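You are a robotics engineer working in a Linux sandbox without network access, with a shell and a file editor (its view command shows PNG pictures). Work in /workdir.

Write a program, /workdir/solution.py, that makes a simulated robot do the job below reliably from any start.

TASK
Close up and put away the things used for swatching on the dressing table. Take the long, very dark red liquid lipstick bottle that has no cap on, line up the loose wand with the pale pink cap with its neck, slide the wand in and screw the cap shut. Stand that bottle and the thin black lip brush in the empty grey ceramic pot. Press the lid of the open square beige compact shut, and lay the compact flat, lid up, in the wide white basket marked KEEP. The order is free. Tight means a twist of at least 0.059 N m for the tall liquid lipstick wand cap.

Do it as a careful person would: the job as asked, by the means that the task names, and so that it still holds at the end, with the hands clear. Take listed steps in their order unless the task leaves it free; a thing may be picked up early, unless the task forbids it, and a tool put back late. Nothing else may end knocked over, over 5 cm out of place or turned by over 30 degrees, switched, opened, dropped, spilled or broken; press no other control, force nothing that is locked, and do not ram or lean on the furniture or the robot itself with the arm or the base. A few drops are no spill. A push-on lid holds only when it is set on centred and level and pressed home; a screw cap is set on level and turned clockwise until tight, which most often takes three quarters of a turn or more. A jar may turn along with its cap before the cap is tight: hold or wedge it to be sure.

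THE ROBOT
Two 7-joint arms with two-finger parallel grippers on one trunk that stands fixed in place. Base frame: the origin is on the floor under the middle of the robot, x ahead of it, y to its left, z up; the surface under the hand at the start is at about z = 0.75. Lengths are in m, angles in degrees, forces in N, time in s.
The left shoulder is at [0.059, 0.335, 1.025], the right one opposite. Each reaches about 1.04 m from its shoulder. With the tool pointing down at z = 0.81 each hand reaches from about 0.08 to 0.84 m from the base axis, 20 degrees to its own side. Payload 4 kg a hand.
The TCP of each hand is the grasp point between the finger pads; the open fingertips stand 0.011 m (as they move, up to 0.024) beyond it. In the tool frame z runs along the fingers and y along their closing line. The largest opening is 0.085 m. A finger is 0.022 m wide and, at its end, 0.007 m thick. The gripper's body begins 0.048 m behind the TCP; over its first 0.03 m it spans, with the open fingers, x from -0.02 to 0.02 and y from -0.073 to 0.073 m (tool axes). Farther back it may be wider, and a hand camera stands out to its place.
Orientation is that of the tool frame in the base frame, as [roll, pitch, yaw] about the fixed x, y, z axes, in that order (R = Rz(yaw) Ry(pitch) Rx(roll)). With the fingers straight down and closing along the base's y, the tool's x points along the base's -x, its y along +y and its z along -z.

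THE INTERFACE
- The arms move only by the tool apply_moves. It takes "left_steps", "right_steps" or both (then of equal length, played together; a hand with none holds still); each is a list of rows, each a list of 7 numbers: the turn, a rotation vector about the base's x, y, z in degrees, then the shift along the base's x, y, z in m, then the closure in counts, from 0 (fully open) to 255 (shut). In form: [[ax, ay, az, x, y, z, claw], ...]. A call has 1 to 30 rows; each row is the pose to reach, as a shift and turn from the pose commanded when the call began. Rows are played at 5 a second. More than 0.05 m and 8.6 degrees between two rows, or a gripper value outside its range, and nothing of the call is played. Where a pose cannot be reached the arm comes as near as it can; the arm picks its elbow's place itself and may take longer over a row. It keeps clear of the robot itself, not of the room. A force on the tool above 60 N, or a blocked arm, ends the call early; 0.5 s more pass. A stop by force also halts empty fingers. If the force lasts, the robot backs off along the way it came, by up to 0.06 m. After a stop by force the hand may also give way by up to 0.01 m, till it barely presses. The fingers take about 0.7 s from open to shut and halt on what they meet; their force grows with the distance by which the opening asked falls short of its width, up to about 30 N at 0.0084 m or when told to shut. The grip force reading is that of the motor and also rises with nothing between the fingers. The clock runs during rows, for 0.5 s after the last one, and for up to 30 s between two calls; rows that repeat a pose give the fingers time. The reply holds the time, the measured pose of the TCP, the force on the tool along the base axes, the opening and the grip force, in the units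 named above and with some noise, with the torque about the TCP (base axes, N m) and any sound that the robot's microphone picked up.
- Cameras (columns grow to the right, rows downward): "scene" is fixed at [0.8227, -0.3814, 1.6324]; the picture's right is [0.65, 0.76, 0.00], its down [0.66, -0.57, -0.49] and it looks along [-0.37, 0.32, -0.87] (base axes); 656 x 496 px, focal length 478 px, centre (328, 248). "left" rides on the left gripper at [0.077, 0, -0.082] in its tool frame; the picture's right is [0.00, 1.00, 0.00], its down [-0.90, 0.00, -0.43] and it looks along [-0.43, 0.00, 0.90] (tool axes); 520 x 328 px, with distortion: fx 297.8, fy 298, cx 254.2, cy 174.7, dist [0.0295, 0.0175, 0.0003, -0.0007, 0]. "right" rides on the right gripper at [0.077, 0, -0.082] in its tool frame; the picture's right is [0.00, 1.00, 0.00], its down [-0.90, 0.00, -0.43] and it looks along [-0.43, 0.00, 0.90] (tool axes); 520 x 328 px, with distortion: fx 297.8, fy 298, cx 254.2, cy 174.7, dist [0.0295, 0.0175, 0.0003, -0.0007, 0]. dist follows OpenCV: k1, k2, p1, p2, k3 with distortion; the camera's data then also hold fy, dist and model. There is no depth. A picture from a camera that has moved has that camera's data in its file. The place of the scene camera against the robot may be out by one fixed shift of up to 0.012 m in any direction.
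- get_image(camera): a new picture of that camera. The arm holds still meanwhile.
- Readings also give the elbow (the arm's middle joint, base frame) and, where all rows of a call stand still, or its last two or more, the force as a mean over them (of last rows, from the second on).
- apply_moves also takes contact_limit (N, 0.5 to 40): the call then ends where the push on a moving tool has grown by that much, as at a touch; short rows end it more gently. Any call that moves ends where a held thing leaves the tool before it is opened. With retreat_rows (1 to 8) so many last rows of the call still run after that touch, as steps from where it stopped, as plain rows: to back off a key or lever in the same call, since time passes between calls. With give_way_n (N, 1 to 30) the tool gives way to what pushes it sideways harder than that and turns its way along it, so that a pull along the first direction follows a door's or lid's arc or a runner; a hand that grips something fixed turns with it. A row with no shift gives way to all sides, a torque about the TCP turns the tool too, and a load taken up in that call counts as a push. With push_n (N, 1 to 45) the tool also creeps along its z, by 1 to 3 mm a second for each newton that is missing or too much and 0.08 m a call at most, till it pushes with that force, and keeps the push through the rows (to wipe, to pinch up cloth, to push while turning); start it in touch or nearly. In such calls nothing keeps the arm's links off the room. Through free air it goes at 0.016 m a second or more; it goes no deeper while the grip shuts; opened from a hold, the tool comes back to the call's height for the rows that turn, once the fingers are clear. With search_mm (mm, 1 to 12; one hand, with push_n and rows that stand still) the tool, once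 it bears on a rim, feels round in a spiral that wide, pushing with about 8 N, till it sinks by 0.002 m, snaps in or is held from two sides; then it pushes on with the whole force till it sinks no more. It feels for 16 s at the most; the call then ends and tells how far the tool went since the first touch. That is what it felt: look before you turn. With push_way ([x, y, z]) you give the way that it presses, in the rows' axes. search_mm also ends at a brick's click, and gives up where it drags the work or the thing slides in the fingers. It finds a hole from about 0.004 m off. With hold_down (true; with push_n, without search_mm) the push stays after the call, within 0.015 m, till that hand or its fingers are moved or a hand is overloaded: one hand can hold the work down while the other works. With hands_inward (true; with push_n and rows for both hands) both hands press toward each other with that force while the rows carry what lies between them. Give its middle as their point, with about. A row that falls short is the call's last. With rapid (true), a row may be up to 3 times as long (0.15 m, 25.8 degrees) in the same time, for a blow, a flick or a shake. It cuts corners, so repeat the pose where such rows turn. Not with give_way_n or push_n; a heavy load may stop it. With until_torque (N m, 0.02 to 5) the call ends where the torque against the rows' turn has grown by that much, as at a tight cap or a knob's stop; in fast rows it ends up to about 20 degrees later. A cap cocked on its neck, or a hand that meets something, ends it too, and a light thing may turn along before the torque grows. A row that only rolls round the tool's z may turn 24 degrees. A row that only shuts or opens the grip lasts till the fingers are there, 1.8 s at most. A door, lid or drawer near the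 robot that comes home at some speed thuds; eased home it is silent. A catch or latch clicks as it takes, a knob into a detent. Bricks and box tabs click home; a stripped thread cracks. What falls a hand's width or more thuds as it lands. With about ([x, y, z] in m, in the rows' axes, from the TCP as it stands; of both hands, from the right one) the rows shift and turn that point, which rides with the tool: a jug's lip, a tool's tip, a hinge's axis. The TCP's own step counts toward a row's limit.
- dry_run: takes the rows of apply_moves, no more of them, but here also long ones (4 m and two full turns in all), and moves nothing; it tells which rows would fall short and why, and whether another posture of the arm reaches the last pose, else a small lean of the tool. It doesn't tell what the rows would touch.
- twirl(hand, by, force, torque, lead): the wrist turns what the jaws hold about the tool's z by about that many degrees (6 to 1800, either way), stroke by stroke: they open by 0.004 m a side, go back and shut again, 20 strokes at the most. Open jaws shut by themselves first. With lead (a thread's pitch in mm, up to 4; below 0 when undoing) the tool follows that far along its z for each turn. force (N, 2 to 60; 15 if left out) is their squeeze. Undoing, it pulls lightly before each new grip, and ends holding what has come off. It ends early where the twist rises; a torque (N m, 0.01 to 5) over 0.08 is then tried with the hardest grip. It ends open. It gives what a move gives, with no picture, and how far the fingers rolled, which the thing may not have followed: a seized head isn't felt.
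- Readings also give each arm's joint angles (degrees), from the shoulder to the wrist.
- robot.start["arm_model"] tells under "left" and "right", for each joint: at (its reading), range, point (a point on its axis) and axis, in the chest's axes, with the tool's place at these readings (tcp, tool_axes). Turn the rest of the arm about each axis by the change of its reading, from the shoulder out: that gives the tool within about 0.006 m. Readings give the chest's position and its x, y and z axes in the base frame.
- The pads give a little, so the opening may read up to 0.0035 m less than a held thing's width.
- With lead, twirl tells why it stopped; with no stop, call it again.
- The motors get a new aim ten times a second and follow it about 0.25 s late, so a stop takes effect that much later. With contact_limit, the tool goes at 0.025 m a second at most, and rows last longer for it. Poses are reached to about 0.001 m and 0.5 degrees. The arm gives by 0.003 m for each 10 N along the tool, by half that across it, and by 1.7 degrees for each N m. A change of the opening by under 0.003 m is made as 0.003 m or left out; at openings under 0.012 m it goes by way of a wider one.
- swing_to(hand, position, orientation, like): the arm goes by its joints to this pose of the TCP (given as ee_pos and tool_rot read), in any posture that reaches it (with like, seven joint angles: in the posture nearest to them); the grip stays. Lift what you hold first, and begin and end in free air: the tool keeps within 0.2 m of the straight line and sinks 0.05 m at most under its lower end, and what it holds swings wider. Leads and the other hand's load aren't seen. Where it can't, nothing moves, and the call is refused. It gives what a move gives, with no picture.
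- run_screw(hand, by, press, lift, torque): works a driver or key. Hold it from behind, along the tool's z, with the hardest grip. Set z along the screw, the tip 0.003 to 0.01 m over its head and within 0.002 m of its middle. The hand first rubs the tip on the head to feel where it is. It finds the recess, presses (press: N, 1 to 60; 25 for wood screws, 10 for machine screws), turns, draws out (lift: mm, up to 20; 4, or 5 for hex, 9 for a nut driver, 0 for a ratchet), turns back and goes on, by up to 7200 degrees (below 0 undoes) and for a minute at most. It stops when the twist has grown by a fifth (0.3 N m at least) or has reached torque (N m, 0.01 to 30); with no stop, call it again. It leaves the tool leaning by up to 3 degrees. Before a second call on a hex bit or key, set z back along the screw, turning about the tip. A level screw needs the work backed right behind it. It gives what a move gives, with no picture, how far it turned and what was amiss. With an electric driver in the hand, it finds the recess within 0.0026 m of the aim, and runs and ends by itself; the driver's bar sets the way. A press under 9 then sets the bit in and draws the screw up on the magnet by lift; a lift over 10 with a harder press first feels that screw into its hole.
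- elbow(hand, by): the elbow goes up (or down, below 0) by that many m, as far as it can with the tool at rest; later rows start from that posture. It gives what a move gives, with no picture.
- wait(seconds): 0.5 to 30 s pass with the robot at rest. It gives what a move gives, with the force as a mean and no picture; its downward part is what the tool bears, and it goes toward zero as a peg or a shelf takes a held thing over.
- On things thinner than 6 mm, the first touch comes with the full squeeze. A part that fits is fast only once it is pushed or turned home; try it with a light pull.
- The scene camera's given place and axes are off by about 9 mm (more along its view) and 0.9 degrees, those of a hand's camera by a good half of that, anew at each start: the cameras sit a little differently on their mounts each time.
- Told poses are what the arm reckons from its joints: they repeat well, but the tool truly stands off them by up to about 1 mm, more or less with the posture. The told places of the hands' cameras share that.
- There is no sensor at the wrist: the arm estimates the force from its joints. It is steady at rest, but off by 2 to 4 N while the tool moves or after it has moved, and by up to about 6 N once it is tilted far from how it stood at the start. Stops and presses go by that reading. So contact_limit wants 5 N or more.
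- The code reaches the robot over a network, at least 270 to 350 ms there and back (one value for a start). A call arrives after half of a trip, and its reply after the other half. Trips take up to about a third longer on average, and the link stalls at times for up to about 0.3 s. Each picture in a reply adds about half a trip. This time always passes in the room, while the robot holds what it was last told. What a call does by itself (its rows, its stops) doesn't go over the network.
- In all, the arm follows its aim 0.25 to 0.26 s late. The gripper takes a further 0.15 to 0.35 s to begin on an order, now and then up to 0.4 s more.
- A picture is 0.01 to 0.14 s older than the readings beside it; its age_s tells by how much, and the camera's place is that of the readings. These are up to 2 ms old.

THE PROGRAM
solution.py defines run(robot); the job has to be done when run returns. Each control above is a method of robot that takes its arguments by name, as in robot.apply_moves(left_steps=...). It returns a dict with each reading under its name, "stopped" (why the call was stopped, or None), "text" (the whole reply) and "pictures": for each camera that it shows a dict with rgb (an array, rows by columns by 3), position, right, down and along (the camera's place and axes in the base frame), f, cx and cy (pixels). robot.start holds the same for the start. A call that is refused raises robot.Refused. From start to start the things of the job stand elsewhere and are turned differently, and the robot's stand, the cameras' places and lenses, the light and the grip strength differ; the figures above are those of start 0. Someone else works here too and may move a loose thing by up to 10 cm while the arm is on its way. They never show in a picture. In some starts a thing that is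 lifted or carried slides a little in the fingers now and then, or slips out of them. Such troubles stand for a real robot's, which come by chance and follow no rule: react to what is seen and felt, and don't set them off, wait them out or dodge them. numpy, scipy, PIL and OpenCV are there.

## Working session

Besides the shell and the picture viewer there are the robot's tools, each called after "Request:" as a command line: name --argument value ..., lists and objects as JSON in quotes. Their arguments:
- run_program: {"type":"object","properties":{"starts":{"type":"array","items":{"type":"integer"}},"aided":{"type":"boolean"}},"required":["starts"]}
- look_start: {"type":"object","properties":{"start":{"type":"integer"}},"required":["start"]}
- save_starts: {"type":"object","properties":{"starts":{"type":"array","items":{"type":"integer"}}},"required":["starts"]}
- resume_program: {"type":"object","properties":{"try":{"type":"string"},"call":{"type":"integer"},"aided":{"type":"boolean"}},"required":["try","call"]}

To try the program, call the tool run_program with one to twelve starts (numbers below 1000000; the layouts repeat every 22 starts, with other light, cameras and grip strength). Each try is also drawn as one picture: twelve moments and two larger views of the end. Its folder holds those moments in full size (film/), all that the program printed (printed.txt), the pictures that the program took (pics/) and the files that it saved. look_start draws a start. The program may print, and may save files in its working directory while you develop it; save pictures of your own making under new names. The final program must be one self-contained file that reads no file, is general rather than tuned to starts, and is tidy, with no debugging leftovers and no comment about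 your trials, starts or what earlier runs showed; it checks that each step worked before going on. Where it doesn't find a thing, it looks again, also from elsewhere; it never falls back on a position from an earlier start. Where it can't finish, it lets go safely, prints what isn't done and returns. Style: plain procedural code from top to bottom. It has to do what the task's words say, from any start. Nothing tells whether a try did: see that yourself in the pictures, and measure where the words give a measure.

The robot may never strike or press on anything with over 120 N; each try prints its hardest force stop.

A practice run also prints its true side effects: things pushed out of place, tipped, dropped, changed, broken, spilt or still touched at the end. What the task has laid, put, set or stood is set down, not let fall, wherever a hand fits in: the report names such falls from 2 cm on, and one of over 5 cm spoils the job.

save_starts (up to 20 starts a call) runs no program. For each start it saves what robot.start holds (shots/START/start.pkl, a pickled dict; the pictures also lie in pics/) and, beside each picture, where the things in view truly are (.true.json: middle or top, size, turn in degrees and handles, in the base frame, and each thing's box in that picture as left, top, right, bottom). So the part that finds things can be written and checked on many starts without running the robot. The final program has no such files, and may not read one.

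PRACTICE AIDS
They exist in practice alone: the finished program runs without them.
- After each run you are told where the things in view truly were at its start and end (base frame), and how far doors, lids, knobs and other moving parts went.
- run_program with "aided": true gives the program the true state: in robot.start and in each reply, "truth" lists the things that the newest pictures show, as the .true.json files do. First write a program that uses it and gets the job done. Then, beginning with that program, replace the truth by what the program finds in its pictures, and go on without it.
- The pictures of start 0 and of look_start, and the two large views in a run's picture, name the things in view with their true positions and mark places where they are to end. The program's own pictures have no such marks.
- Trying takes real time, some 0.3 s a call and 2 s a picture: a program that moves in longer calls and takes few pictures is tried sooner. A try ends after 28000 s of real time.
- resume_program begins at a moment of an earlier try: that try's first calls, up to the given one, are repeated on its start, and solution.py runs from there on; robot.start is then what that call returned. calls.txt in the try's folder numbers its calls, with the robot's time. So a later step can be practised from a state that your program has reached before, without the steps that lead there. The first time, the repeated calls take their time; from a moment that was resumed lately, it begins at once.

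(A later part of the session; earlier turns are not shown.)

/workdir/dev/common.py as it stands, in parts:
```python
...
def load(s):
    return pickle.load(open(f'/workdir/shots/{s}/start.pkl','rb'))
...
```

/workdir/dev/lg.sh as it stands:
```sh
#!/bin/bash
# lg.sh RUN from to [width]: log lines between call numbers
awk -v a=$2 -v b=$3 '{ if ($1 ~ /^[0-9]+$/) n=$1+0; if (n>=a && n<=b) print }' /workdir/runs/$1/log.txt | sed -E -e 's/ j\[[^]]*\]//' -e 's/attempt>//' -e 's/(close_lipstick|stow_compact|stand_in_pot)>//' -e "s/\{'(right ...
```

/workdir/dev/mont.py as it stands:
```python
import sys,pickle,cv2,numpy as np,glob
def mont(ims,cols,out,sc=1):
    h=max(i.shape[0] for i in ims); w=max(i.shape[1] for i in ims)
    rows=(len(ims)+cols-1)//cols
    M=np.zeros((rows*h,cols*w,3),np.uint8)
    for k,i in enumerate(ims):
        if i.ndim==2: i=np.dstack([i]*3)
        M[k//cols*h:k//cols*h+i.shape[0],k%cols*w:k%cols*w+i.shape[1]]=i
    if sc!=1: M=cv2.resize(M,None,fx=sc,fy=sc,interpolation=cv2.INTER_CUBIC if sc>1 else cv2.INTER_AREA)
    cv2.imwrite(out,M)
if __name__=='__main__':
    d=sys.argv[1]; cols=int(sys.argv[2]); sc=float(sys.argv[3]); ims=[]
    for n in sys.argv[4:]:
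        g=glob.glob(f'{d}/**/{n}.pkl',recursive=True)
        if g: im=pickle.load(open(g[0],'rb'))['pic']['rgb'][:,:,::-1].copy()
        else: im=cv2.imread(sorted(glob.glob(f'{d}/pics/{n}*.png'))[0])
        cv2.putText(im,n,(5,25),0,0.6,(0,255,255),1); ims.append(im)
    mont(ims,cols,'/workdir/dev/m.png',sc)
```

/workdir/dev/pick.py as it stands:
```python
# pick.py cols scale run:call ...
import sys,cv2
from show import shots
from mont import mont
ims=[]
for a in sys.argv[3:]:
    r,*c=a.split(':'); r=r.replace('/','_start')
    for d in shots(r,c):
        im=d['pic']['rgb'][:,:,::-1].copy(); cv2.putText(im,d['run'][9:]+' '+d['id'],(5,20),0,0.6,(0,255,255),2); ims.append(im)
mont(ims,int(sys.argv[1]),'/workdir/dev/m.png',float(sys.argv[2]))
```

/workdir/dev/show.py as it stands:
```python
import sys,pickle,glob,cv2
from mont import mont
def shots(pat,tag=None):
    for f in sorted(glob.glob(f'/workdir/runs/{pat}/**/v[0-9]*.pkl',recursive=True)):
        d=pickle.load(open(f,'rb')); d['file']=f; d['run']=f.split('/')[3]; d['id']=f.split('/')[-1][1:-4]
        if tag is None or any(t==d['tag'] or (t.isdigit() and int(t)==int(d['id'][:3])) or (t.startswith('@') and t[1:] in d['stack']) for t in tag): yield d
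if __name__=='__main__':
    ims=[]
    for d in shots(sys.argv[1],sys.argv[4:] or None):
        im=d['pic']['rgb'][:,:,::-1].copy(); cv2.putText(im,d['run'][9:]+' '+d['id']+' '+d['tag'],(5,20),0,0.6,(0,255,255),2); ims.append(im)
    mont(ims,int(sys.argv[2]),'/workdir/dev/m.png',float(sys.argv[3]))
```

View /workdir/dev/m.png

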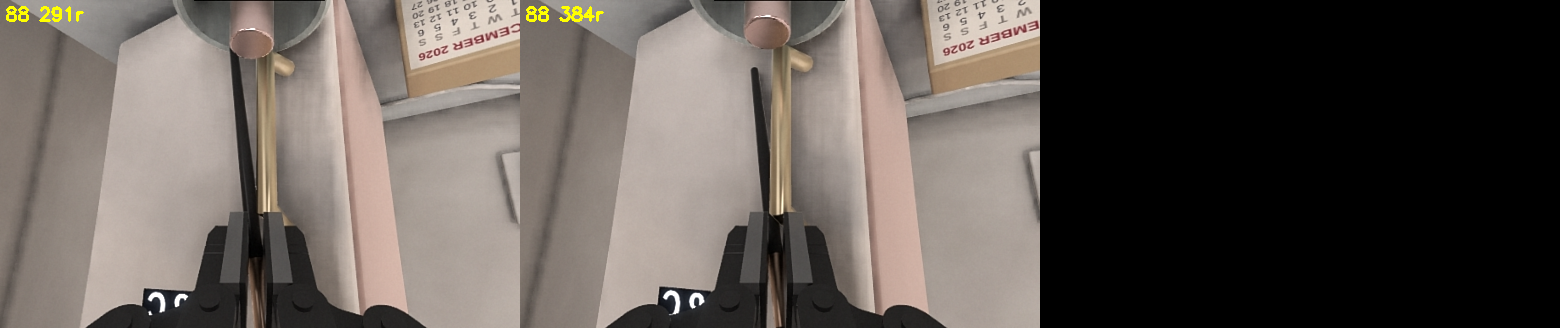

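```bash
cd /workdir && python3 - <<'E'
import json,glob,numpy as np
seen=set()
for s in range(22):
    T={}
    for f in glob.glob(f'shots/{s}/pics/*.true.json')+glob.glob(f'shots/{s+22}/pics/*.true.json'):
        j=json.load(open(f))
        for t in (j if isinstance(j,list) else j.get('things',[])):
            if 'top' not in t: T[t['name']]=t
    if s==0:
        for k,t in T.items():
            if any(w in k for w in('cooler','scale','calendar','tile')): print({a:b for a,b in t.items() if a!='box'})
    if 'cooler door' in T and 'brush pot' in T:
        print(s,np.round(np.subtract(T['brush pot']['centre'],T['cooler door']['centre'])[:2],3),end='; ')
E
cd dev; echo; ./lg.sh 018_start88 212 216 200 | grep -vE 'PIC|still_there'; ./lg.sh 018_start88 287 289 200| grep -vE 'PIC|still_there'; grep -h 'lower_into_pot' ../runs/014_start0/log.txt | sed -E 's/ j\[[^]]*\]//; s/attempt>stand_in_pot>//' | cut -c1-200
```

```text
{'name': 'cooler door', 'centre': [0.787, -0.365, 0.88], 'handles': [[0.75, -0.299, 0.885]], 'moves': 'turns', 'axis': [0.0, 0.0, 1.0], 'pivot': [0.788, -0.455, 0.85], 'now': 0.0, 'shut_open': [0.0, 115.0]}
0 [-0.055  0.07 ]; 1 [-0.055  0.272]; 2 [-0.067  0.082]; 3 [-0.169  0.27 ]; 4 [-0.039  0.206]; 5 [-0.049  0.209]; 6 [-0.1    0.106]; 7 [-0.139  0.258]; 8 [-0.037  0.217]; 9 [-0.139  0.251]; 10 [-0.098  0.105]; 11 [-0.167  0.061]; 12 [-0.029  0.194]; 13 [-0.166  0.178]; 14 [-0.085  0.057]; 15 [-0.098  0.133]; 16 [-0.113  0.132]; 17 [-0.14  0.2 ]; 19 [-0.077  0.158]; 20 [-0.176  0.138]; 21 [-0.051  0.225]; 
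 = fit_hold (right,(.),foot of capped bottle) -> (.8579,.0016) ([.0689,.0009,.0832],[-.761,-.0056,-.6487]) err[.1,-1.7,-.3]
 = fit_near (.,pot,([.7308,-.295,.75],[.987,.1606,.0])) -> (.7527,([.7363,-.2965,.75],[.9753,.2207,.0]))
213 t482 r lower_into_pot p[.7227,-.2892,.957] F[-6.1,2.7,.9] w.0168/37.7 bot((.736,-.296,.897),-58.0,4) wand((.737,-.296,.911),161.0,4)
214 t484 r lower_into_pot>feel p[.722,-.2906,.9429] F[-1.3,2.0,.1] w.0168/37.5 STOP:F5 bot((.734,-.297,.884),-58.0,5) wand((.735,-.297,.897),161.0,5)
215 t485 r lower_into_pot>feel p[.722,-.291,.9429] F[-.5,1.8,.1] w.0168/37.2 STOP:F2 wand((.735,-.298,.897),161.0,5)
 = feel (.,right,[.7246,-.2897,.8604],.) -> .0825 
 = outside foot of capped bottle .1518
 = fit_hold (right,(.),foot of brush) -> (.9994,.0028) ([.068,.0014,.0895],[-.7554,-.0112,-.6552]) err[.0,-.7,1.3]
 = fit_near (.,pot,([.73,-.2945,.75],[1.0,.005,.0])) -> (.8166,([.7358,-.2965,.75],[.9917,-.1284,.0]))
288 t625 r lower_into_pot p[.7291,-.2936,.9638] F[-1.5,.1,-.3] w.0063/37.2 brush((.749,-.306,.927),-124.0,4)
289 t627 r lower_into_pot>feel p[.7294,-.2941,.9452] F[-1.2,.4,1.2] w.0067/37.3 STOP:F6 brush((.75,-.308,.909),-124.0,7) pot((.733,-.295,.792),94.0,0)
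```

```bash
cd /workdir/dev && ./lg.sh 018_start91 40 85 180 | grep -E 'bas\(|cmp\(|best_of|compact_plan' | cut -c1-190 | head -24; echo;  ./lg.sh 018_start99 40 100 200 | grep -E 'bas\(|cmp\(|best_of|compact_plan' | cut -c1-190 | head -30
```

```text
 40 t96 l lay>travel p[.5393,.0143,.8427] F[-1.0,.1,2.6] w.0/35.0 STOP:INJECTED left .49 compact cmp((.537,.002,.754),6.0,0) bas((.663,.043,.778),87.0,0)
 = best_of (.,(compact,open compact)) -> (1.0000,([.5393,.001,.75],[.9953,.0971,.0]),compact) 
 = best_of (.,(basket)) -> (.9700,([.6646,.0432,.75],[-.0453,-.999,.0]),basket) 
 = compact_plan () -> (left,10,([.5393,.001,.75],[.9953,.0971,.0]),([.6864,.0823,.752],[.999,-.0453,.0])) 
 56 t126 l lay>travel>rise p[.5411,.0022,.8452] F[-.2,-.9,.8] w.068/42.6 cmp((.536,.002,.83),6.0,0) bas((.658,.04,.797),84.0,15)
 57 t129 l lay>travel p[.6893,.0828,.8452] F[-5.4,2.4,2.4] w.068/42.3 cmp((.684,.084,.83),-3.0,0) bas((.812,.093,.797),73.0,15)
 58 t133 l lay>feel p[.6909,.0806,.7786] F[-1.6,.1,3.0] w.068/42.7 cmp((.686,.082,.764),-3.0,0) bas((.82,.089,.782),71.0,2)
 59 t136 l lay>feel p[.6918,.0818,.769] F[-3.3,-.2,2.2] w.068/42.8 STOP:F8 cmp((.686,.083,.754),-3.0,0)
 60 t137 l lay p[.6911,.0814,.7698] F[-1.6,-.7,2.5] w.068/41.8 cmp((.686,.083,.755),-3.0,0)
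 61 t138 l lay>release>set_fingers p[.6914,.0816,.7701] F[-1.5,-.4,2.8] w.0788/.0 cmp((.686,.083,.754),-3.0,0)
 = best_of (.,(compact,open compact)) -> (1.0000,([.6885,.0818,.75],[.9992,-.0387,.0]),compact) 
 = best_of (.,(basket)) -> (.6300,([.821,.0856,.75],[-.3211,-.947,.0]),basket) 
 = best_of (.,(basket)) -> (.6649,([.8188,.0863,.75],[-.3126,-.9499,.0]),basket) 
 = best_of (.,(basket)) -> (.5533,([.8172,.09,.75],[-.2743,-.9616,.0]),basket) 
 = best_of (.,(basket)) -> (.5817,([.2878,-.26,.75],[.0,1.0,.0]),basket) 
 = best_of (.,(basket)) -> (.5838,([.841,.0355,.75],[.9415,-.3371,.0]),basket) 
 = best_of (.,(basket)) -> (.5787,([.2893,-.0057,.75],[.0,1.0,.0]),basket) 
 = best_of (.,(basket)) -> (.5746,([.2808,.025,.75],[.0,1.0,.0]),basket) 

 40 t98 l lay>travel p[.5071,.0503,.8433] F[-.6,2.1,.8] w.0/25.7 STOP:INJECTED left .60 compact cmp((.516,.054,.754),150.0,0) bas((.644,.05,.778),-89.0,0)
 = best_of (.,(compact,open compact)) -> (1.0000,([.5173,.0543,.75],[-.8679,.4967,.0]),compact) 
 = best_of (.,(basket)) -> (.9852,([.6432,.0508,.75],[.0094,-1.0,.0]),basket) 
 = compact_plan () -> (left,10,([.5173,.0543,.75],[.8679,-.4967,.0]),([.6432,.0508,.752],[.0094,-1.0,.0])) 
 53 t120 l take>feel p[.519,.0519,.77] F[-.5,1.2,.0] w.0853/.2 STOP:F5 bas((.646,.051,.778),-89.0,0)
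 54 t122 l take>feel p[.5179,.0524,.7692] F[.3,1.2,-.4] w.0848/.1 STOP:F4 bas((.647,.051,.778),-89.0,0)
 55 t124 l free_hands>park>travel>rise p[.5182,.0528,.8805] F[-.1,1.6,-.6] w.0848/.1 bas((.647,.051,.778),-90.0,0)
 = best_of (.,(compact,open compact)) -> (1.0000,([.517,.054,.75],[.4967,.8679,.0]),compact) 
 = best_of (.,(basket)) -> (.9944,([.6462,.0517,.75],[.0112,-.9999,.0]),basket) 
 = compact_plan () -> (left,20,([.517,.054,.75],[.8679,-.4967,.0]),([.6462,.0517,.752],[.0112,-.9999,.0])) 
 68 t147 l take>set_fingers p[.5178,.0523,.7706] F[.8,.8,-.2] w.068/34.1 cmp((.516,.053,.754),150.0,0)
 69 t149 l lay>travel>rise p[.5185,.0528,.8468] F[-.2,.9,-1.9] w.068/34.6 cmp((.517,.054,.831),150.0,0) bas((.641,.053,.797),-89.0,15)
 70 t152 l lay>travel p[.6313,.0503,.8546] F[-30.7,11.4,17.2] w.068/34.7 cmp((.631,.053,.838),91.0,0) bas((.745,-.009,.801),-102.0,18)
 71 t155 l free_hands>lay_aside>lay>travel p[.4518,-.0036,.8361] F[.8,1.7,-.1] w.068/35.1 cmp((.452,-.002,.82),90.0,0) bas((.737,-.014,.778),-102.0,0)
 72 t157 l free_hands>lay_aside>lay>travel p[.4373,-.0025,.7888] F[.8,1.9,-.4] w.068/35.2 cmp((.437,.0,.773),90.0,1)
 73 t158 l free_hands>lay_aside>lay>feel p[.4364,-.0017,.7795] F[.8,1.1,1.4] w.068/35.1 cmp((.436,.0,.763),90.0,0)
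 74 t160 l free_hands>lay_aside>lay>feel p[.4372,-.0023,.7706] F[1.6,1.6,1.0] w.068/34.9 STOP:F8 cmp((.437,.0,.754),90.0,0)
 75 t162 l free_hands>lay_aside>lay p[.4373,-.0023,.7713] F[1.5,1.1,.0] w.068/34.8 cmp((.437,.0,.755),90.0,0)
 76 t163 l free_hands>lay_aside>lay>release>set_fingers p[.4373,-.0022,.7716] F[2.0,1.4,1.0] w.0792/.0 cmp((.437,.0,.754),90.0,0)
 = best_of (.,(compact,open compact)) -> (1.0000,([.4378,.0003,.75],[-.9999,-.015,.0]),compact) 
 = best_of (.,(basket)) -> (.8706,([.736,-.0114,.75],[-.2023,-.9793,.0]),basket) 
 = best_of (.,(basket)) -> (.9006,([.7372,-.0116,.75],[-.2018,-.9794,.0]),basket) 
 = compact_plan () -> (right,20,([.4378,.0003,.75],[-.015,.9999,.0]),([.7487,-.0549,.752],[.9794,-.2018,.0])) 
 93 t195 r take>set_fingers p[.4346,.0033,.7702] F[.5,.0,.4] w.068/34.7 cmp((.435,.0,.754),91.0,0)
 94 t197 r lay>travel>rise p[.4349,.0028,.8458] F[-.1,.4,.4] w.046/2.0 STOP:stopped in row 4 (right hand): the held thing left the tool; cmp((.435,-.002,.754),90.0,0)
 = best_of (.,(compact,open compact)) -> (1.0000,([.4353,-.0015,.75],[.9998,.0212,.0]),compact) 
```

```bash
cd /workdir/dev && ./lg.sh 018_start97 42 70 150 | grep -E 'PIC|cmp\(' | head; ./lg.sh 018_start97 180 202 150 | grep -E 'PIC|bot\(|best_of'; python3 pick.py 3 1 018/97:30:48:188:190:192 018/91:314
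```

```text
 42 t102 l lay>travel p[.5582,.0635,.8434] F[.0,-1.1,.7] w.0/35.2 STOP:INJECTED left .68 compact cmp((.466,.063,.761),-91.0,180)
 47 PIC left LOC 
 49 PIC left LOC 
 51 PIC left LOC 
 54 PIC left take 
 59 t136 l take>set_fingers p[.4644,.0638,.7681] F[-.5,-.2,.4] w.0679/43.5 cmp((.464,.064,.761),-91.0,180)
 60 t139 l lay>travel>rise p[.4649,.0646,.8426] F[-.3,-.6,.6] w.0679/43.9 bot((.384,.102,.758),-90.0,90) cmp((.465,.064,.835),-91.0,180)
 61 t142 l lay>travel p[.6482,.0967,.8447] F[-.3,-.8,-.4] w.0679/43.3 cmp((.648,.097,.837),-90.0,180)
 62 t146 l lay>feel p[.6485,.0971,.7792] F[.7,-.3,.1] w.0679/43.7 cmp((.648,.097,.772),-90.0,180)
 63 t148 l lay>feel p[.648,.0964,.7709] F[.4,-.2,1.3] w.0679/43.8 STOP:F8 cmp((.648,.096,.763),-90.0,180)
180 t435 r lower_into_pot p[.542,-.1346,.9575] F[-.8,.4,-1.0] w.0/35.3 STOP:INJECTED right .30 capped bottle bot((.559,-.137,.796),95.0,0) wand((.559,
186 PIC right LOC 
 = best_of (.,(pot)) -> (.9557,([.598,-.114,.75],[1.0,.005,.0]),pot) 
188 PIC right lay_ready>LOC 
 = best_of (.,(capped bottle)) -> (.6058,([.3015,-.282,.7585],[.0175,.9998,.0]),capped bottle) 
190 PIC right lay_ready>locate>look_down 
 = best_of (.,(capped bottle)) -> (.5667,([.3142,-.42,.7585],[-.656,-.7547,.0]),capped bottle) 
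192 PIC right lay_ready>locate>look_down 
 = best_of (.,(capped bottle)) -> (.6087,([.3105,-.2704,.7585],[-.3309,-.9437,.0]),capped bottle) 
194 PIC right lay_ready>locate>look_down 
 = best_of (.,(capped bottle)) -> (.5591,([.4698,-.4892,.7585],[-.7635,-.6458,.0]),capped bottle) 
196 PIC right lay_ready>locate>look_down 
 = best_of (.,(capped bottle)) -> (.4545,([.5801,-.1922,.7585],[-.978,.2087,.0]),capped bottle) 
199 PIC left lay_ready>locate>look_down 
 = best_of (.,(capped bottle)) -> (.5730,([.5756,.4247,.7585],[.5727,-.8197,.0]),capped bottle) 
201 PIC left lay_ready>locate>look_down 
 = best_of (.,(capped bottle)) -> (.4502,([.5798,.1226,.7585],[.9993,-.0372,.0]),capped bottle) 
```

View /workdir/dev/m.png

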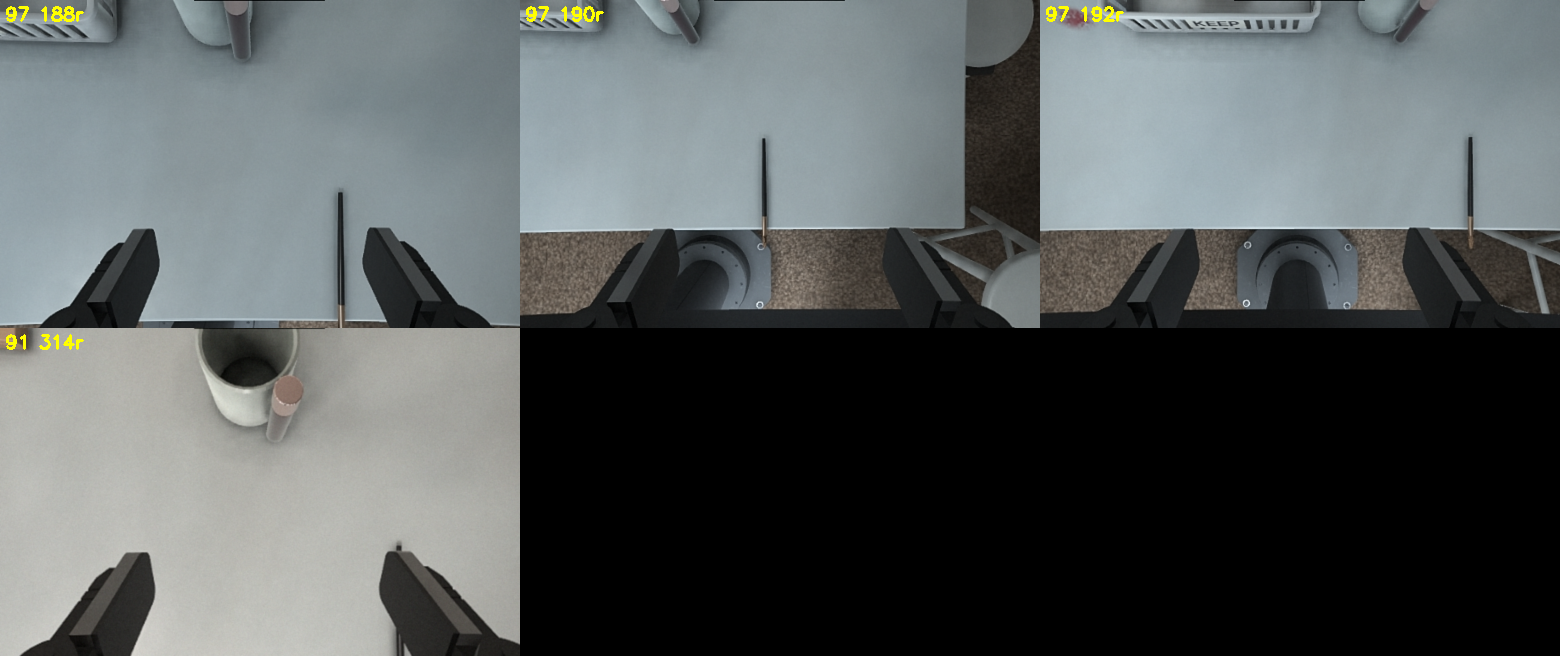

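```bash
cd /workdir; ls; cat build.sh; wc -l src/*.py; cat src/d_task.py
```

```text
build.sh
dev
pics
runs
shots
solution.py
src
start0
#!/bin/bash
# ./build.sh -> with harness; ./build.sh final -> clean
cd /workdir/src
if [ "$1" = final ]; then cat a_motion.py b_camera.py c_models.py d_task.py > ../solution.py; else cat a_motion.py b_camera.py c_models.py d_task.py $1 z_harness.py > ../solution.py; fi
python3 -c "
import runpy; runpy.run_path('/workdir/solution.py')"
  302 src/a_motion.py
  150 src/b_camera.py
  216 src/c_models.py
  580 src/d_task.py
  119 src/e_collect.py
   65 src/e_collect2.py
   33 src/e_inject.py
   10 src/e_wait.py
   79 src/z_harness.py
 1554 total


# ---------------------------------------------------------------- looking

def photograph(robot, hand):
    return robot.get_image(camera=hand)["pictures"][hand]


def look(robot, hand):
    return make_view(hand, photograph(robot, hand))


def overhead(x, y, height):
    """The pose at which the hand's camera looks straight down on this spot."""
    axes = tilted(AHEAD, 25)
    return np.array([x, y, TABLE + height]) - axes @ [0.077, 0, -0.082], axes


def look_down(robot, point, height, hand=None):
    """A view from above a point, with the camera kept off the tall things at the back."""
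    goal = overhead(np.clip(point[0], facts["edge"] + 0.04, facts["edge"] + 0.32), point[1], height)
    hand = hand or min(SIDE, key=lambda h: strain(h, *goal) + np.linalg.norm(pose(h)[0] - goal[0]))
    make_room(robot, hand)
    openings[hand] = WIDEST
    travel(robot, hand, *goal)
    return look(robot, hand)


def survey(robot):
    """Measure the cameras' mounts and the table's edge, and take a first look for everything."""
    views = []
    first = {hand: in_tool_frame(hand, robot.start["pictures"][hand]) for hand in SIDE}
    for hand in SIDE:
        unwind(robot, hand)
    for hand in SIDE:
        make_room(robot, hand)
        move(robot, hand, *overhead(0.68, 0.17 * SIDE[hand] - 0.04, 0.45))
        picture, opening = photograph(robot, hand), readings[hand + "_grip_width"]
        mounts[hand] = find_mount([(first[hand], opening), (in_tool_frame(hand, picture), opening)])
        views.append(make_view(hand, picture))
        move(robot, hand, *overhead(0.44, 0.15 * SIDE[hand], 0.4))
        views.append(look(robot, hand))
    facts["edge"] = find_edge(views[1::2])
    for name in ("basket", "pot", "open compact", "bottle", "wand", "brush"):
        score, place = max((find_on_table(view, name) for view in views), key=lambda fit: fit[0])
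        if score > LIKELY:
            places[name] = place


def best_of(view, names):
    return max(((*find_on_table(view, name), name) for name in names), key=lambda fit: fit[0])


def confirm(robot, names, point):
    """Look from straight above for one of these things at about this point; its name, or None."""
    for _ in range(3):
        view = look_down(robot, point, {"basket": 0.42, "pot": 0.33}.get(names[0], 0.28))
        score, place, name = best_of(view, names)
        if score < LIKELY:
            return None
        centred = np.linalg.norm((middle(name, place) - point)[:2]) < 0.03
        if centred and (score > SURE or name in ("basket", "pot")):
            places[name] = place
            return name
        if centred:
            return None
        point = middle(name, place)
    return None


def locate(robot, *names):
    """Find one of these things, where it was last seen or else anywhere on the table; its name, or None."""
    last = [middle(name, places.pop(name)) for name in names if name in places]
    found = last and confirm(robot, names, last[0])
    spots = [np.array([facts["edge"] + x, y, TABLE]) for x in (0.08, 0.28) for y in (0, -0.25, 0.25)]
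    for spot in sorted(spots, key=lambda spot: np.linalg.norm(spot - last[0]) if last else 0):
        if found:
            break
        score, place, name = best_of(look_down(robot, spot, 0.4), names)
        found = score > LIKELY and confirm(robot, names, middle(name, place))
    return found or None


def still_there(view, name):
    """A last view from close by sharpens a thing's place, or tells that it has gone."""
    score, place = fit_near(view, name, places[name])
    there = score > 0.55 and np.linalg.norm(place[0] - places[name][0]) < 0.012
    if there:
        places[name] = place
    return there


# ---------------------------------------------------------------- taking and laying down

def opening_for(name):
    return 2 * RADIUS.get(name, COMPACT_HALF) + 0.015


def grip_pose(name, place, grip):
    at, way, tilt = grip
    return table_grip(place[0] + at * place[1], way * place[1], tilt, opening_for(name))


def grip_effort(hand, name, place, grip, points):
    """The cost of taking a thing so; it grows with each earlier try of the same grip at the same place."""
    p, axes = grip_pose(name, place, grip)
    repeats = sum(np.linalg.norm(p - q) < 0.02 and np.trace(axes.T @ other) > 2.98 for q, other in takes)
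    return effort(hand, p, axes, opening_for(name), points) + 0.15 * repeats ** 2


def held(hand, at=0.0):
    """A point on the held thing's axis and the direction of that axis, in the base frame."""
    p, axes = pose(hand)
    _, origin, way = holds[hand]
    return p + axes @ (origin + at * way), axes @ way


def holding(hand, at, point, way, toward_hand=UP):
    """The pose that brings this point of the held thing to that place and direction."""
    _, origin, own_way = holds[hand]
    axes = frame(way, toward_hand) @ frame(own_way, -UP).T
    return point - axes @ (origin + at * own_way), axes


def take(robot, hand, name, grip):
    """Pick a thing up from the table, which the fingertips feel for first."""
    make_room(robot, hand)
    openings[hand] = opening_for(name)
    p, axes = grip_pose(name, places[name], grip)
    takes.append((p, axes))
    if not travel(robot, hand, p + HOVER * UP, axes) or not still_there(look(robot, hand), name):
        return False
    p, axes = grip_pose(name, places[name], grip)
    if not move(robot, hand, p + 0.03 * UP, axes, contact_limit=2 * TOUCH) or feel(robot, hand, p, axes) > 0.004:
        return False
    growth = fingertip(openings[hand] - 0.015) - fingertip(openings[hand])
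    move(robot, hand, np.array([p[0], p[1], pose(hand)[0][2] + growth + 0.0012]), axes)
    set_fingers(robot, hand, 0)
    p, axes = pose(hand)
    point, way = places[name]
    holds[hand] = (name, (point - p) @ axes * [1, 0, 1], unit(way @ axes * [1, 0, 1]))
    del places[name]
    if not still_held(hand):
        release(robot, hand)
    return hand in holds


def release(robot, hand):
    """Open the fingers, and expect the thing on the table below."""
    point, way = held(hand)
    name = holds.pop(hand)[0]
    places[name] = (np.array([point[0], point[1], TABLE + RADIUS.get(name, 0)]), heading(azimuth_of(way)))
    set_fingers(robot, hand, min(WIDEST, max(opening_for(name) - 0.004, readings[hand + "_grip_width"] + 0.008)))


def lay(robot, hand, place):
    """Carry the held thing to a place, no higher than need be, and let go once it rests there."""
    name = holds[hand][0]
    p, axes = holding(hand, 0, *place)
    level = p[2] + headroom(middle(name, held(hand)), middle(name, place))
    if not travel(robot, hand, np.array([p[0], p[1], level]), axes, level):
        return False
    if feel(robot, hand, p, axes) > 0.015 or not still_held(hand):
        return False
    shift(robot, hand, 0.001 * UP)
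    release(robot, hand)
    return shift(robot, hand, HOVER * UP, step=0.02)


def free_place(name, cost):
    """The place on the front of the table that costs least and leaves room around the thing."""
    points, options = obstacles(name), []
    for x, y, yaw in itertools.product((0.085, 0.11, 0.135), np.arange(-0.3, 0.31, 0.05), range(0, 360, 30)):
        centre = np.array([facts["edge"] + x, y, TABLE + RADIUS.get(name, 0)])
        place = (centre - heading(yaw) * LENGTH.get(name, 0) / 2, heading(yaw))
        gap = np.linalg.norm(points[:, None, :2] - outline(name, place)[::3, :2], axis=2).min()
        if gap > 0.015:
            options.append((cost(place, points) + 10 * max(0, 0.05 - gap), place))
    return min(options, key=lambda option: option[0])[1]


def carry_effort(name, start, goal):
    return np.linalg.norm((middle(name, goal) - middle(name, start))[:2]) + angle_between(goal[1], start[1]) / 1000


def lay_aside(robot, hand, next_effort=lambda place, points: 0):
    """Lay the held thing on a free spot, if need be one that suits the next step."""
    name, start = holds[hand][0], held(hand)
    return lay(robot, hand, free_place(name, lambda place, points: (
        effort(hand, *holding(hand, 0, *place), opening_for(name), points)
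        + next_effort(place, points) + carry_effort(name, start, place))))


def lay_ready(robot, name, hand, grip, least_y=-1.0):
    """Find a rod and, if this hand could not take it so as it lies, lay it where it can."""
    def next_effort(place, points):
        return grip_effort(hand, name, place, grip, points) + 20 * max(0, least_y - middle(name, place)[1])

    if not locate(robot, name):
        return False
    points = obstacles(name)
    if next_effort(places[name], points) < 0.5:
        return True
    mover, carry = min(((h, (CARRY_GRIPS[name][0], way, tilt)) for h in SIDE for way in (1, -1) for tilt in (0, 20)),
                       key=lambda option: grip_effort(option[0], name, places[name], option[1], points)
                       + 0.2 * (option[0] != hand) + option[1][2] / 60)
    return take(robot, mover, name, carry) and lay_aside(robot, mover, next_effort)


def free_hands(robot):
    """Lay down whatever is still held, and bring both hands to rest."""
    for hand in SIDE:
        if hand in holds and not still_held(hand):
            release(robot, hand)
    for hand in SIDE:
        for _ in range(3):
            if hand in holds and still_held(hand):
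                make_room(robot, hand)
                lay_aside(robot, hand)
        if hand in holds:
            if still_held(hand):
                feel(robot, hand, pose(hand)[0] * [1, 1, 0] + (TABLE + 0.025) * UP, pose(hand)[1])
            release(robot, hand)
    for hand in SIDE:
        park(robot, hand)


# ---------------------------------------------------------------- the compact

def lid_push(place, angle, yaw):
    """The pose at which the shut fingers bear on the back of the lid, near its free edge, at this lid angle."""
    reach = 0.058 * heading(0, angle) + 0.005 * heading(0, angle + 90)
    finger = 0.011 if yaw == 0 else 0.007
    p = placed(reach + [-COMPACT_HALF - finger, 0, COMPACT_BASE + fingertip(0)], place)
    return p, tilted(turn(UP, yaw) @ place[1], 0)


def shut_compact(robot):
    name = locate(robot, "open compact", "compact")
    if not name:
        return False
    angles = (97, 80, 65, 50, 35, 20, 10) if name == "open compact" else (50, 35, 20, 10)
    points = obstacles(name)
    hand, yaw = min(itertools.product(SIDE, (0, 90, -90)), key=lambda option: sum(
        effort(option[0], *lid_push(places[name], angle, option[1]), 0, points) for angle in (angles[0], 0))
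        + 0.3 * np.linalg.norm(pose(option[0])[0] - places[name][0]))
    make_room(robot, hand)
    openings[hand] = 0
    p, axes = lid_push(places[name], angles[0], yaw)
    if not travel(robot, hand, p + 0.018 * UP, axes) or not still_there(look(robot, hand), name):
        return False
    for angle in angles:
        if not move(robot, hand, *lid_push(places[name], angle, yaw), step=0.005, contact_limit=2 * TOUCH):
            return False
    p, axes = lid_push(places[name], 0, yaw)
    for force in (6, 12, 24):
        readings["heard"] = ""
        touched = not move(robot, hand, p - 0.012 * UP, axes, step=0.002, contact_limit=force)
        height = pose(hand)[0][2] - p[2]
        if "click" in str(readings["heard"]) or (touched and force > 6 and -0.004 < height < 0.002):
            places["compact"] = places.pop(name)
            return rise(robot, hand, TABLE + 0.13) and locate(robot, "compact", "open compact") == "compact"
    return False


def seen_in_basket(robot):
    """Whether the compact lies shut on the basket's floor."""
    view = look_down(robot, places["basket"][0], 0.42)
    (score, compact), (basket_score, basket) = (find_on_table(view, name) for name in ("compact", "basket"))
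    if score < SURE or basket_score < LIKELY:
        return False
    corners = (outline("compact", compact) - basket[0]) @ frame(UP, basket[1])
    return (abs(corners[:, :2]) < np.subtract(BASKET_HALF, 0.006)).all()


def compact_plan():
    """The hand, the fingers' lean, the side to take the compact by and its place in the basket that go best together."""
    points, plans = obstacles("compact"), []
    centre, way = places["compact"]
    quarters = [turn(UP, yaw) for yaw in (0, 90, 180, 270)]
    sides = [(0, (centre, quarter @ way)) for quarter in quarters]
    spots = [(3 * np.hypot(x, 2 * y), (placed(np.array([x, y, 0.002]), places["basket"]), quarter @ places["basket"][1]))
             for x in (-0.04, -0.02, 0, 0.02, 0.04) for y in (-0.02, 0, 0.02) for quarter in quarters]
    for hand, tilt in itertools.product(SIDE, (0, 10, 20)):
        (taking, side), (laying, spot) = (
            min(((extra + 2 * grip_effort(hand, "compact", place, (0, 1, tilt), points), place) for extra, place in options),
                key=lambda option: option[0]) for options in (sides, spots))
        plans.append((taking + laying + tilt / 40, hand, tilt, side, spot))
    return min(plans, key=lambda plan: plan[0])[1:]


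def stow_compact(robot):
    if not facts["lid shut"] or locate(robot, "compact", "open compact") != "compact":
        facts["lid shut"] = shut_compact(robot)
    if not facts["lid shut"] or not locate(robot, "basket"):
        return False
    hand, tilt, places["compact"], spot = compact_plan()
    return take(robot, hand, "compact", (0, 1, tilt)) and lay(robot, hand, spot) and seen_in_basket(robot)


# ---------------------------------------------------------------- the liquid lipstick

def bottle_poses(spot):
    """The right hand's poses over a spot: with the neck toward the wand, and with the bottle near upright."""
    lying, upright = heading(150, 20), heading(85, 65)
    return (holding("right", LENGTH["bottle"], spot + 0.07 * UP, lying, turn(lying, -55) @ frame(lying, UP)[:, 0]),
            holding("right", 0, spot + 0.006 * UP - 0.03 * LEFT, upright))


def work_spot():
    """A spot on the table with room for both hands and bare table behind the neck for their cameras."""
    points = obstacles()

    def cost(spot):
        clutter = sum(max(0, 0.04 - np.linalg.norm((points - spot)[:, :2] - behind, axis=1).min())
                      for behind in ([0.07, -0.04], [0, -0.03], [-0.02, -0.06]))
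        return (sum(effort("right", *goal, 0.02, points) for goal in bottle_poses(spot)) + 10 * clutter
                + np.hypot(spot[0] - facts["edge"] - 0.125, spot[1] + 0.08))

    return min(table_grid(facts["edge"] + 0.085, facts["edge"] + 0.15, 0.16, TABLE, 0.02).reshape(-1, 3), key=cost)


def wand_pose(gap):
    """The left hand's pose with the wand in line with the bottle and its tip this far before the neck."""
    mouth, way = held("right", LENGTH["bottle"])
    return holding("left", LENGTH["wand"], mouth + gap * way, -way, turn(way, 30) @ frame(way, UP)[:, 0])


def line_up(robot, spot):
    """Bring the wand's tip right before the neck, as both hand cameras see it."""
    gap = 0.02
    for _ in range(7):
        if gap > 0.01 and not move(robot, "right", *bottle_poses(spot)[0]):
            return False
        if not move(robot, "left", *wand_pose(gap)):
            return False
        views = [look(robot, hand) for hand in SIDE]
        fits = [fit_hold(hand, views, "held " + holds[hand][0]) for hand in SIDE]
        (mouth, way), (tip, wand_way) = held("right", LENGTH["bottle"]), held("left", LENGTH["wand"])
        seen = min(score for score, _ in fits) > LIKELY
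        if seen and gap < 0.01 and np.linalg.norm(np.cross(tip - mouth, way)) < 0.002 and angle_between(way, -wand_way) < 4:
            return True
        if not seen and max(moved for _, moved in fits) < 0.003 and gap < 0.01:
            return False
        gap = 0.02 if max(moved for _, moved in fits) > 0.01 else 0.006
    return False


def insert_wand(robot, spot):
    """Slide the wand in till its cap sits on the neck, and let go of the cap."""
    for _ in range(3):
        if not line_up(robot, spot):
            return False
        way = held("right")[1]
        if move(robot, "left", *wand_pose(-0.012), step=0.002, contact_limit=TOUCH):
            home = feel(robot, "left", *wand_pose(-WAND_DEPTH), -way) < 0.004
            if still_held("right") and (home or not still_held("left")):
                del holds["left"]
                holds["right"] = ("capped bottle", *holds["right"][1:])
                set_fingers(robot, "left", opening_for("wand"))
                return shift(robot, "left", -0.08 * pose("left")[1][:, 2], step=0.02)
        if not all(map(still_held, holds)) or not move(robot, "left", *wand_pose(0.02), step=0.01):
            return False
    return False


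def cap_pose(gap):
    top, way = held("right", LENGTH["capped bottle"])
    return top + (0.009 + gap) * way, frame(-way, heading(10))


def twist_cap(robot, degrees, torque):
    """Turn the cap by up to so many degrees; whether the twist rose to this torque."""
    openings["left"] = opening_for("wand")
    move(robot, "left", *cap_pose(0), step=0.01)
    lead = THREAD_PITCH if degrees > 0 else -THREAD_PITCH
    reply = note(robot.twirl(hand="left", by=degrees, force=15, lead=lead, torque=torque))
    facts["turned"] += np.copysign(reply.get("fingers rolled", 0), degrees)
    return "twist" in (reply["stopped"] or "")


def seat_cap(robot):
    """Push the cap along the bottle till it bears on the neck."""
    set_fingers(robot, "left", 0)
    if readings["left_grip_width"] < RADIUS["wand"]:
        return False
    seated = not move(robot, "left", *cap_pose(-0.02), step=0.002, contact_limit=TOUCH)
    set_fingers(robot, "left", opening_for("wand"))
    return seated and still_held("right")


def tighten_cap(robot):
    """Turn the cap till it stands the full twist; one that binds within three quarters of a turn is cocked."""
    for _ in range(12):
        if twist_cap(robot, 120, SNUG):
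            snug_at = facts["turned"]
            if twist_cap(robot, 60, TIGHT) and facts["turned"] - snug_at < 30:
                if facts["turned"] > 270:
                    return True
                for _ in range(int(facts["turned"] // 60) + 1):
                    twist_cap(robot, -60, 2 * TIGHT)
                facts["turned"] = 0.0
                return False
        if not still_held("right"):
            break
    return False


def screw_cap(robot, spot):
    """Hold the bottle near upright just over the table, and screw its cap tight."""
    p, axes = bottle_poses(spot)[1]
    if not rise(robot, "left", TABLE + 0.2) or not move(robot, "right", p + 0.01 * UP, axes):
        return False
    move(robot, "right", p, axes, step=0.003, contact_limit=TOUCH)
    openings["left"] = opening_for("wand")
    for _ in range(3):
        if not still_held("right") or not move(robot, "left", *cap_pose(0.045)):
            return False
        score, moved = fit_hold("right", [look(robot, hand) for hand in SIDE], "held capped bottle")
        if moved < 0.008:
            break
    tight = (score > 0.6 and move(robot, "left", *cap_pose(0), step=0.005, contact_limit=2 * TOUCH)
             and seat_cap(robot) and tighten_cap(robot))
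    set_fingers(robot, "left", opening_for("wand"))
    move(robot, "left", *cap_pose(0.05), step=0.01)
    return tight and still_held("right")


def close_lipstick(robot):
    if locate(robot, "capped bottle", "bottle") == "capped bottle":
        if not lay_ready(robot, "capped bottle", "right", BODY_GRIP) or not take(robot, "right", "capped bottle", BODY_GRIP):
            return False
        spot = work_spot()
        rise(robot, "right", TABLE + 0.1)
    else:
        if not lay_ready(robot, "wand", "left", WAND_GRIP, 0.18) or not lay_ready(robot, "bottle", "right", BODY_GRIP):
            return False
        if not take(robot, "right", "bottle", BODY_GRIP):
            return False
        spot = work_spot()
        level = TABLE + 0.025 + headroom(pose("right")[0], spot)
        if not travel(robot, "right", *bottle_poses(spot)[0], level) or not take(robot, "left", "wand", WAND_GRIP):
            return False
        level = TABLE + 0.025 + headroom(held("left", 0.05)[0], spot)
        if not travel(robot, "left", *wand_pose(0.04), level) or not insert_wand(robot, spot):
            return False
    if not screw_cap(robot, spot):
        return False
    make_room(robot, "right")
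    lay_aside(robot, "right", lambda place, points: grip_effort(
        "right", "capped bottle", place, POT_GRIPS["capped bottle"], points))
    return True


# ---------------------------------------------------------------- the pot

def seen_in_pot(robot, name):
    """Look at the pot from both sides and from above till the rod shows in it."""
    for offset in (0.13, -0.13, 0):
        score, top = find_in_pot(look_down(robot, places["pot"][0] + offset * LEFT, 0.38, "right"), name)
        if score > 0.78:
            facts["top of " + name] = top
            return True
    return False


def pot_pose(offset, height, side):
    """The pose with the rod upright, its foot at this offset and height in the pot, and the hand on this side."""
    return holding("right", 0, places["pot"][0] + offset + height * UP, UP, side)


def beside(side):
    return 0.06 * side + 0.05 * np.cross(UP, side)


def pot_side():
    points = obstacles("pot")
    return min((heading(yaw) for yaw in range(110, 200, 10)), key=lambda side: (
        effort("right", *pot_pose(0, POT_FLOOR, side), 0.03, points)
        + strain("right", *pot_pose(beside(side), OVER_POT, side)) + angle_between(side, -AHEAD) / 100))


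def pot_spots(side):
    """Where to stand a rod in the pot, the best first: mid-pot if it is empty, else clear of the lipstick."""
    if "top of capped bottle" not in facts:
        return [-0.005 * side, 0.003 * side]
    top = facts["top of capped bottle"]
    cap = places["pot"][0] + top + np.vstack([circle(RADIUS["bottle"], z, 12) for z in (0, -0.01, -0.02)])
    return sorted(circle(0.016, 0, 10), key=lambda spot: (
        crowding(*pot_pose(spot, POT_FLOOR, side), 0.012, cap) - 50 * np.linalg.norm((spot - top)[:2])))[:6]


def carry_to_pot(robot, side):
    """Turn the rod upright, carry it low to the pot's side, and only there lift it above the rim."""
    start, pot = held("right", 0.05)[0] * [1, 1, 0] + TABLE * UP, places["pot"][0]
    turning, carrying = headroom(start, start, 0.09) + 0.008, headroom(start, pot + beside(side), 0.035)
    points = obstacles()
    upright = min((pot_pose(start - pot, max(turning, carrying), turn(UP, -yaw) @ side) for yaw in range(0, 100, 10)),
                  key=lambda goal: effort("right", *goal, 0.02, points))
    stops = [upright, pot_pose(beside(side), carrying, side), pot_pose(beside(side), OVER_POT, side)]
    return shift(robot, "right", turning * UP) and all(move(robot, "right", *stop) for stop in stops)


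def lower_into_pot(robot, name, side):
    """Lower the rod till it stands on the pot's floor, hidden by the wall; if it can't, bring it back beside the pot."""
    for spot in pot_spots(side):
        if not move(robot, "right", *pot_pose(spot, OVER_POT, side), step=0.02):
            break
        short = feel(robot, "right", *pot_pose(spot, POT_FLOOR, side))
        outside = match(look(robot, "right"), "foot of " + name, *(row[None] for row in held("right")), 0.003)[0] > 0.6
        if short < 0.012 and not outside and still_held("right"):
            return True
        move(robot, "right", *pot_pose(spot, OVER_POT + min(short, 0.03), side), step=0.02)
        if outside or not still_held("right"):
            break
    shift(robot, "right", beside(side))
    return False


def stand_in_pot(robot, name):
    if not locate(robot, "pot"):
        return False
    if not lay_ready(robot, name, "right", POT_GRIPS[name]):
        return name not in places and not holds and seen_in_pot(robot, name)
    if not take(robot, "right", name, POT_GRIPS[name]):
        return False
    side, as_taken = pot_side(), holds["right"]
    if not carry_to_pot(robot, side):
        return False
    view = look(robot, "right")
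    score, slid = fit_hold("right", [view], "foot of " + name)
    if score < LIKELY or slid > 0.009 or not still_there(view, "pot"):
        return False
    holds["right"] = as_taken
    if not lower_into_pot(robot, name, side):
        return False
    release(robot, "right")
    del places[name]
    shift(robot, "right", -0.07 * pose("right")[1][:, 2], step=0.01)
    rise(robot, "right", TABLE + 0.21)
    return seen_in_pot(robot, name)


def attempt(robot, step, *arguments):
    """Try a step till it has worked; each try starts with empty hands and a new look."""
    for _ in range(8):
        try:
            worked = step(robot, *arguments)
        except robot.Refused as refusal:
            print("refused:", refusal)
            worked = False
        free_hands(robot)
        if worked:
            return True
    return False


def run(robot):
    for store in (readings, mounts, places, holds, takes, facts):
        store.clear()
    note(robot.start)
    openings.update(left=WIDEST, right=WIDEST)
    facts.update({"edge": 0.42, "lid shut": False, "turned": 0.0})
    survey(robot)
    compact = attempt(robot, stow_compact)
    cap = attempt(robot, close_lipstick)
    bottle = cap and attempt(robot, stand_in_pot, "capped bottle")
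    brush = attempt(robot, stand_in_pot, "brush")

    # What was put away first has to be there still.
    if bottle and not ("pot" in places and seen_in_pot(robot, "capped bottle")):
        bottle = attempt(robot, stand_in_pot, "capped bottle")
    if compact and not seen_in_basket(robot):
        compact = attempt(robot, stow_compact)
    free_hands(robot)

    jobs = {"shut the compact": facts["lid shut"], "lay the compact in the basket": compact,
            "screw the lipstick shut": cap, "stand the lipstick in the pot": bottle, "stand the brush in the pot": brush}
    undone = [job for job, done in jobs.items() if not done]
    print("Not done: " + "; ".join(undone) + "." if undone else "Done.")
```

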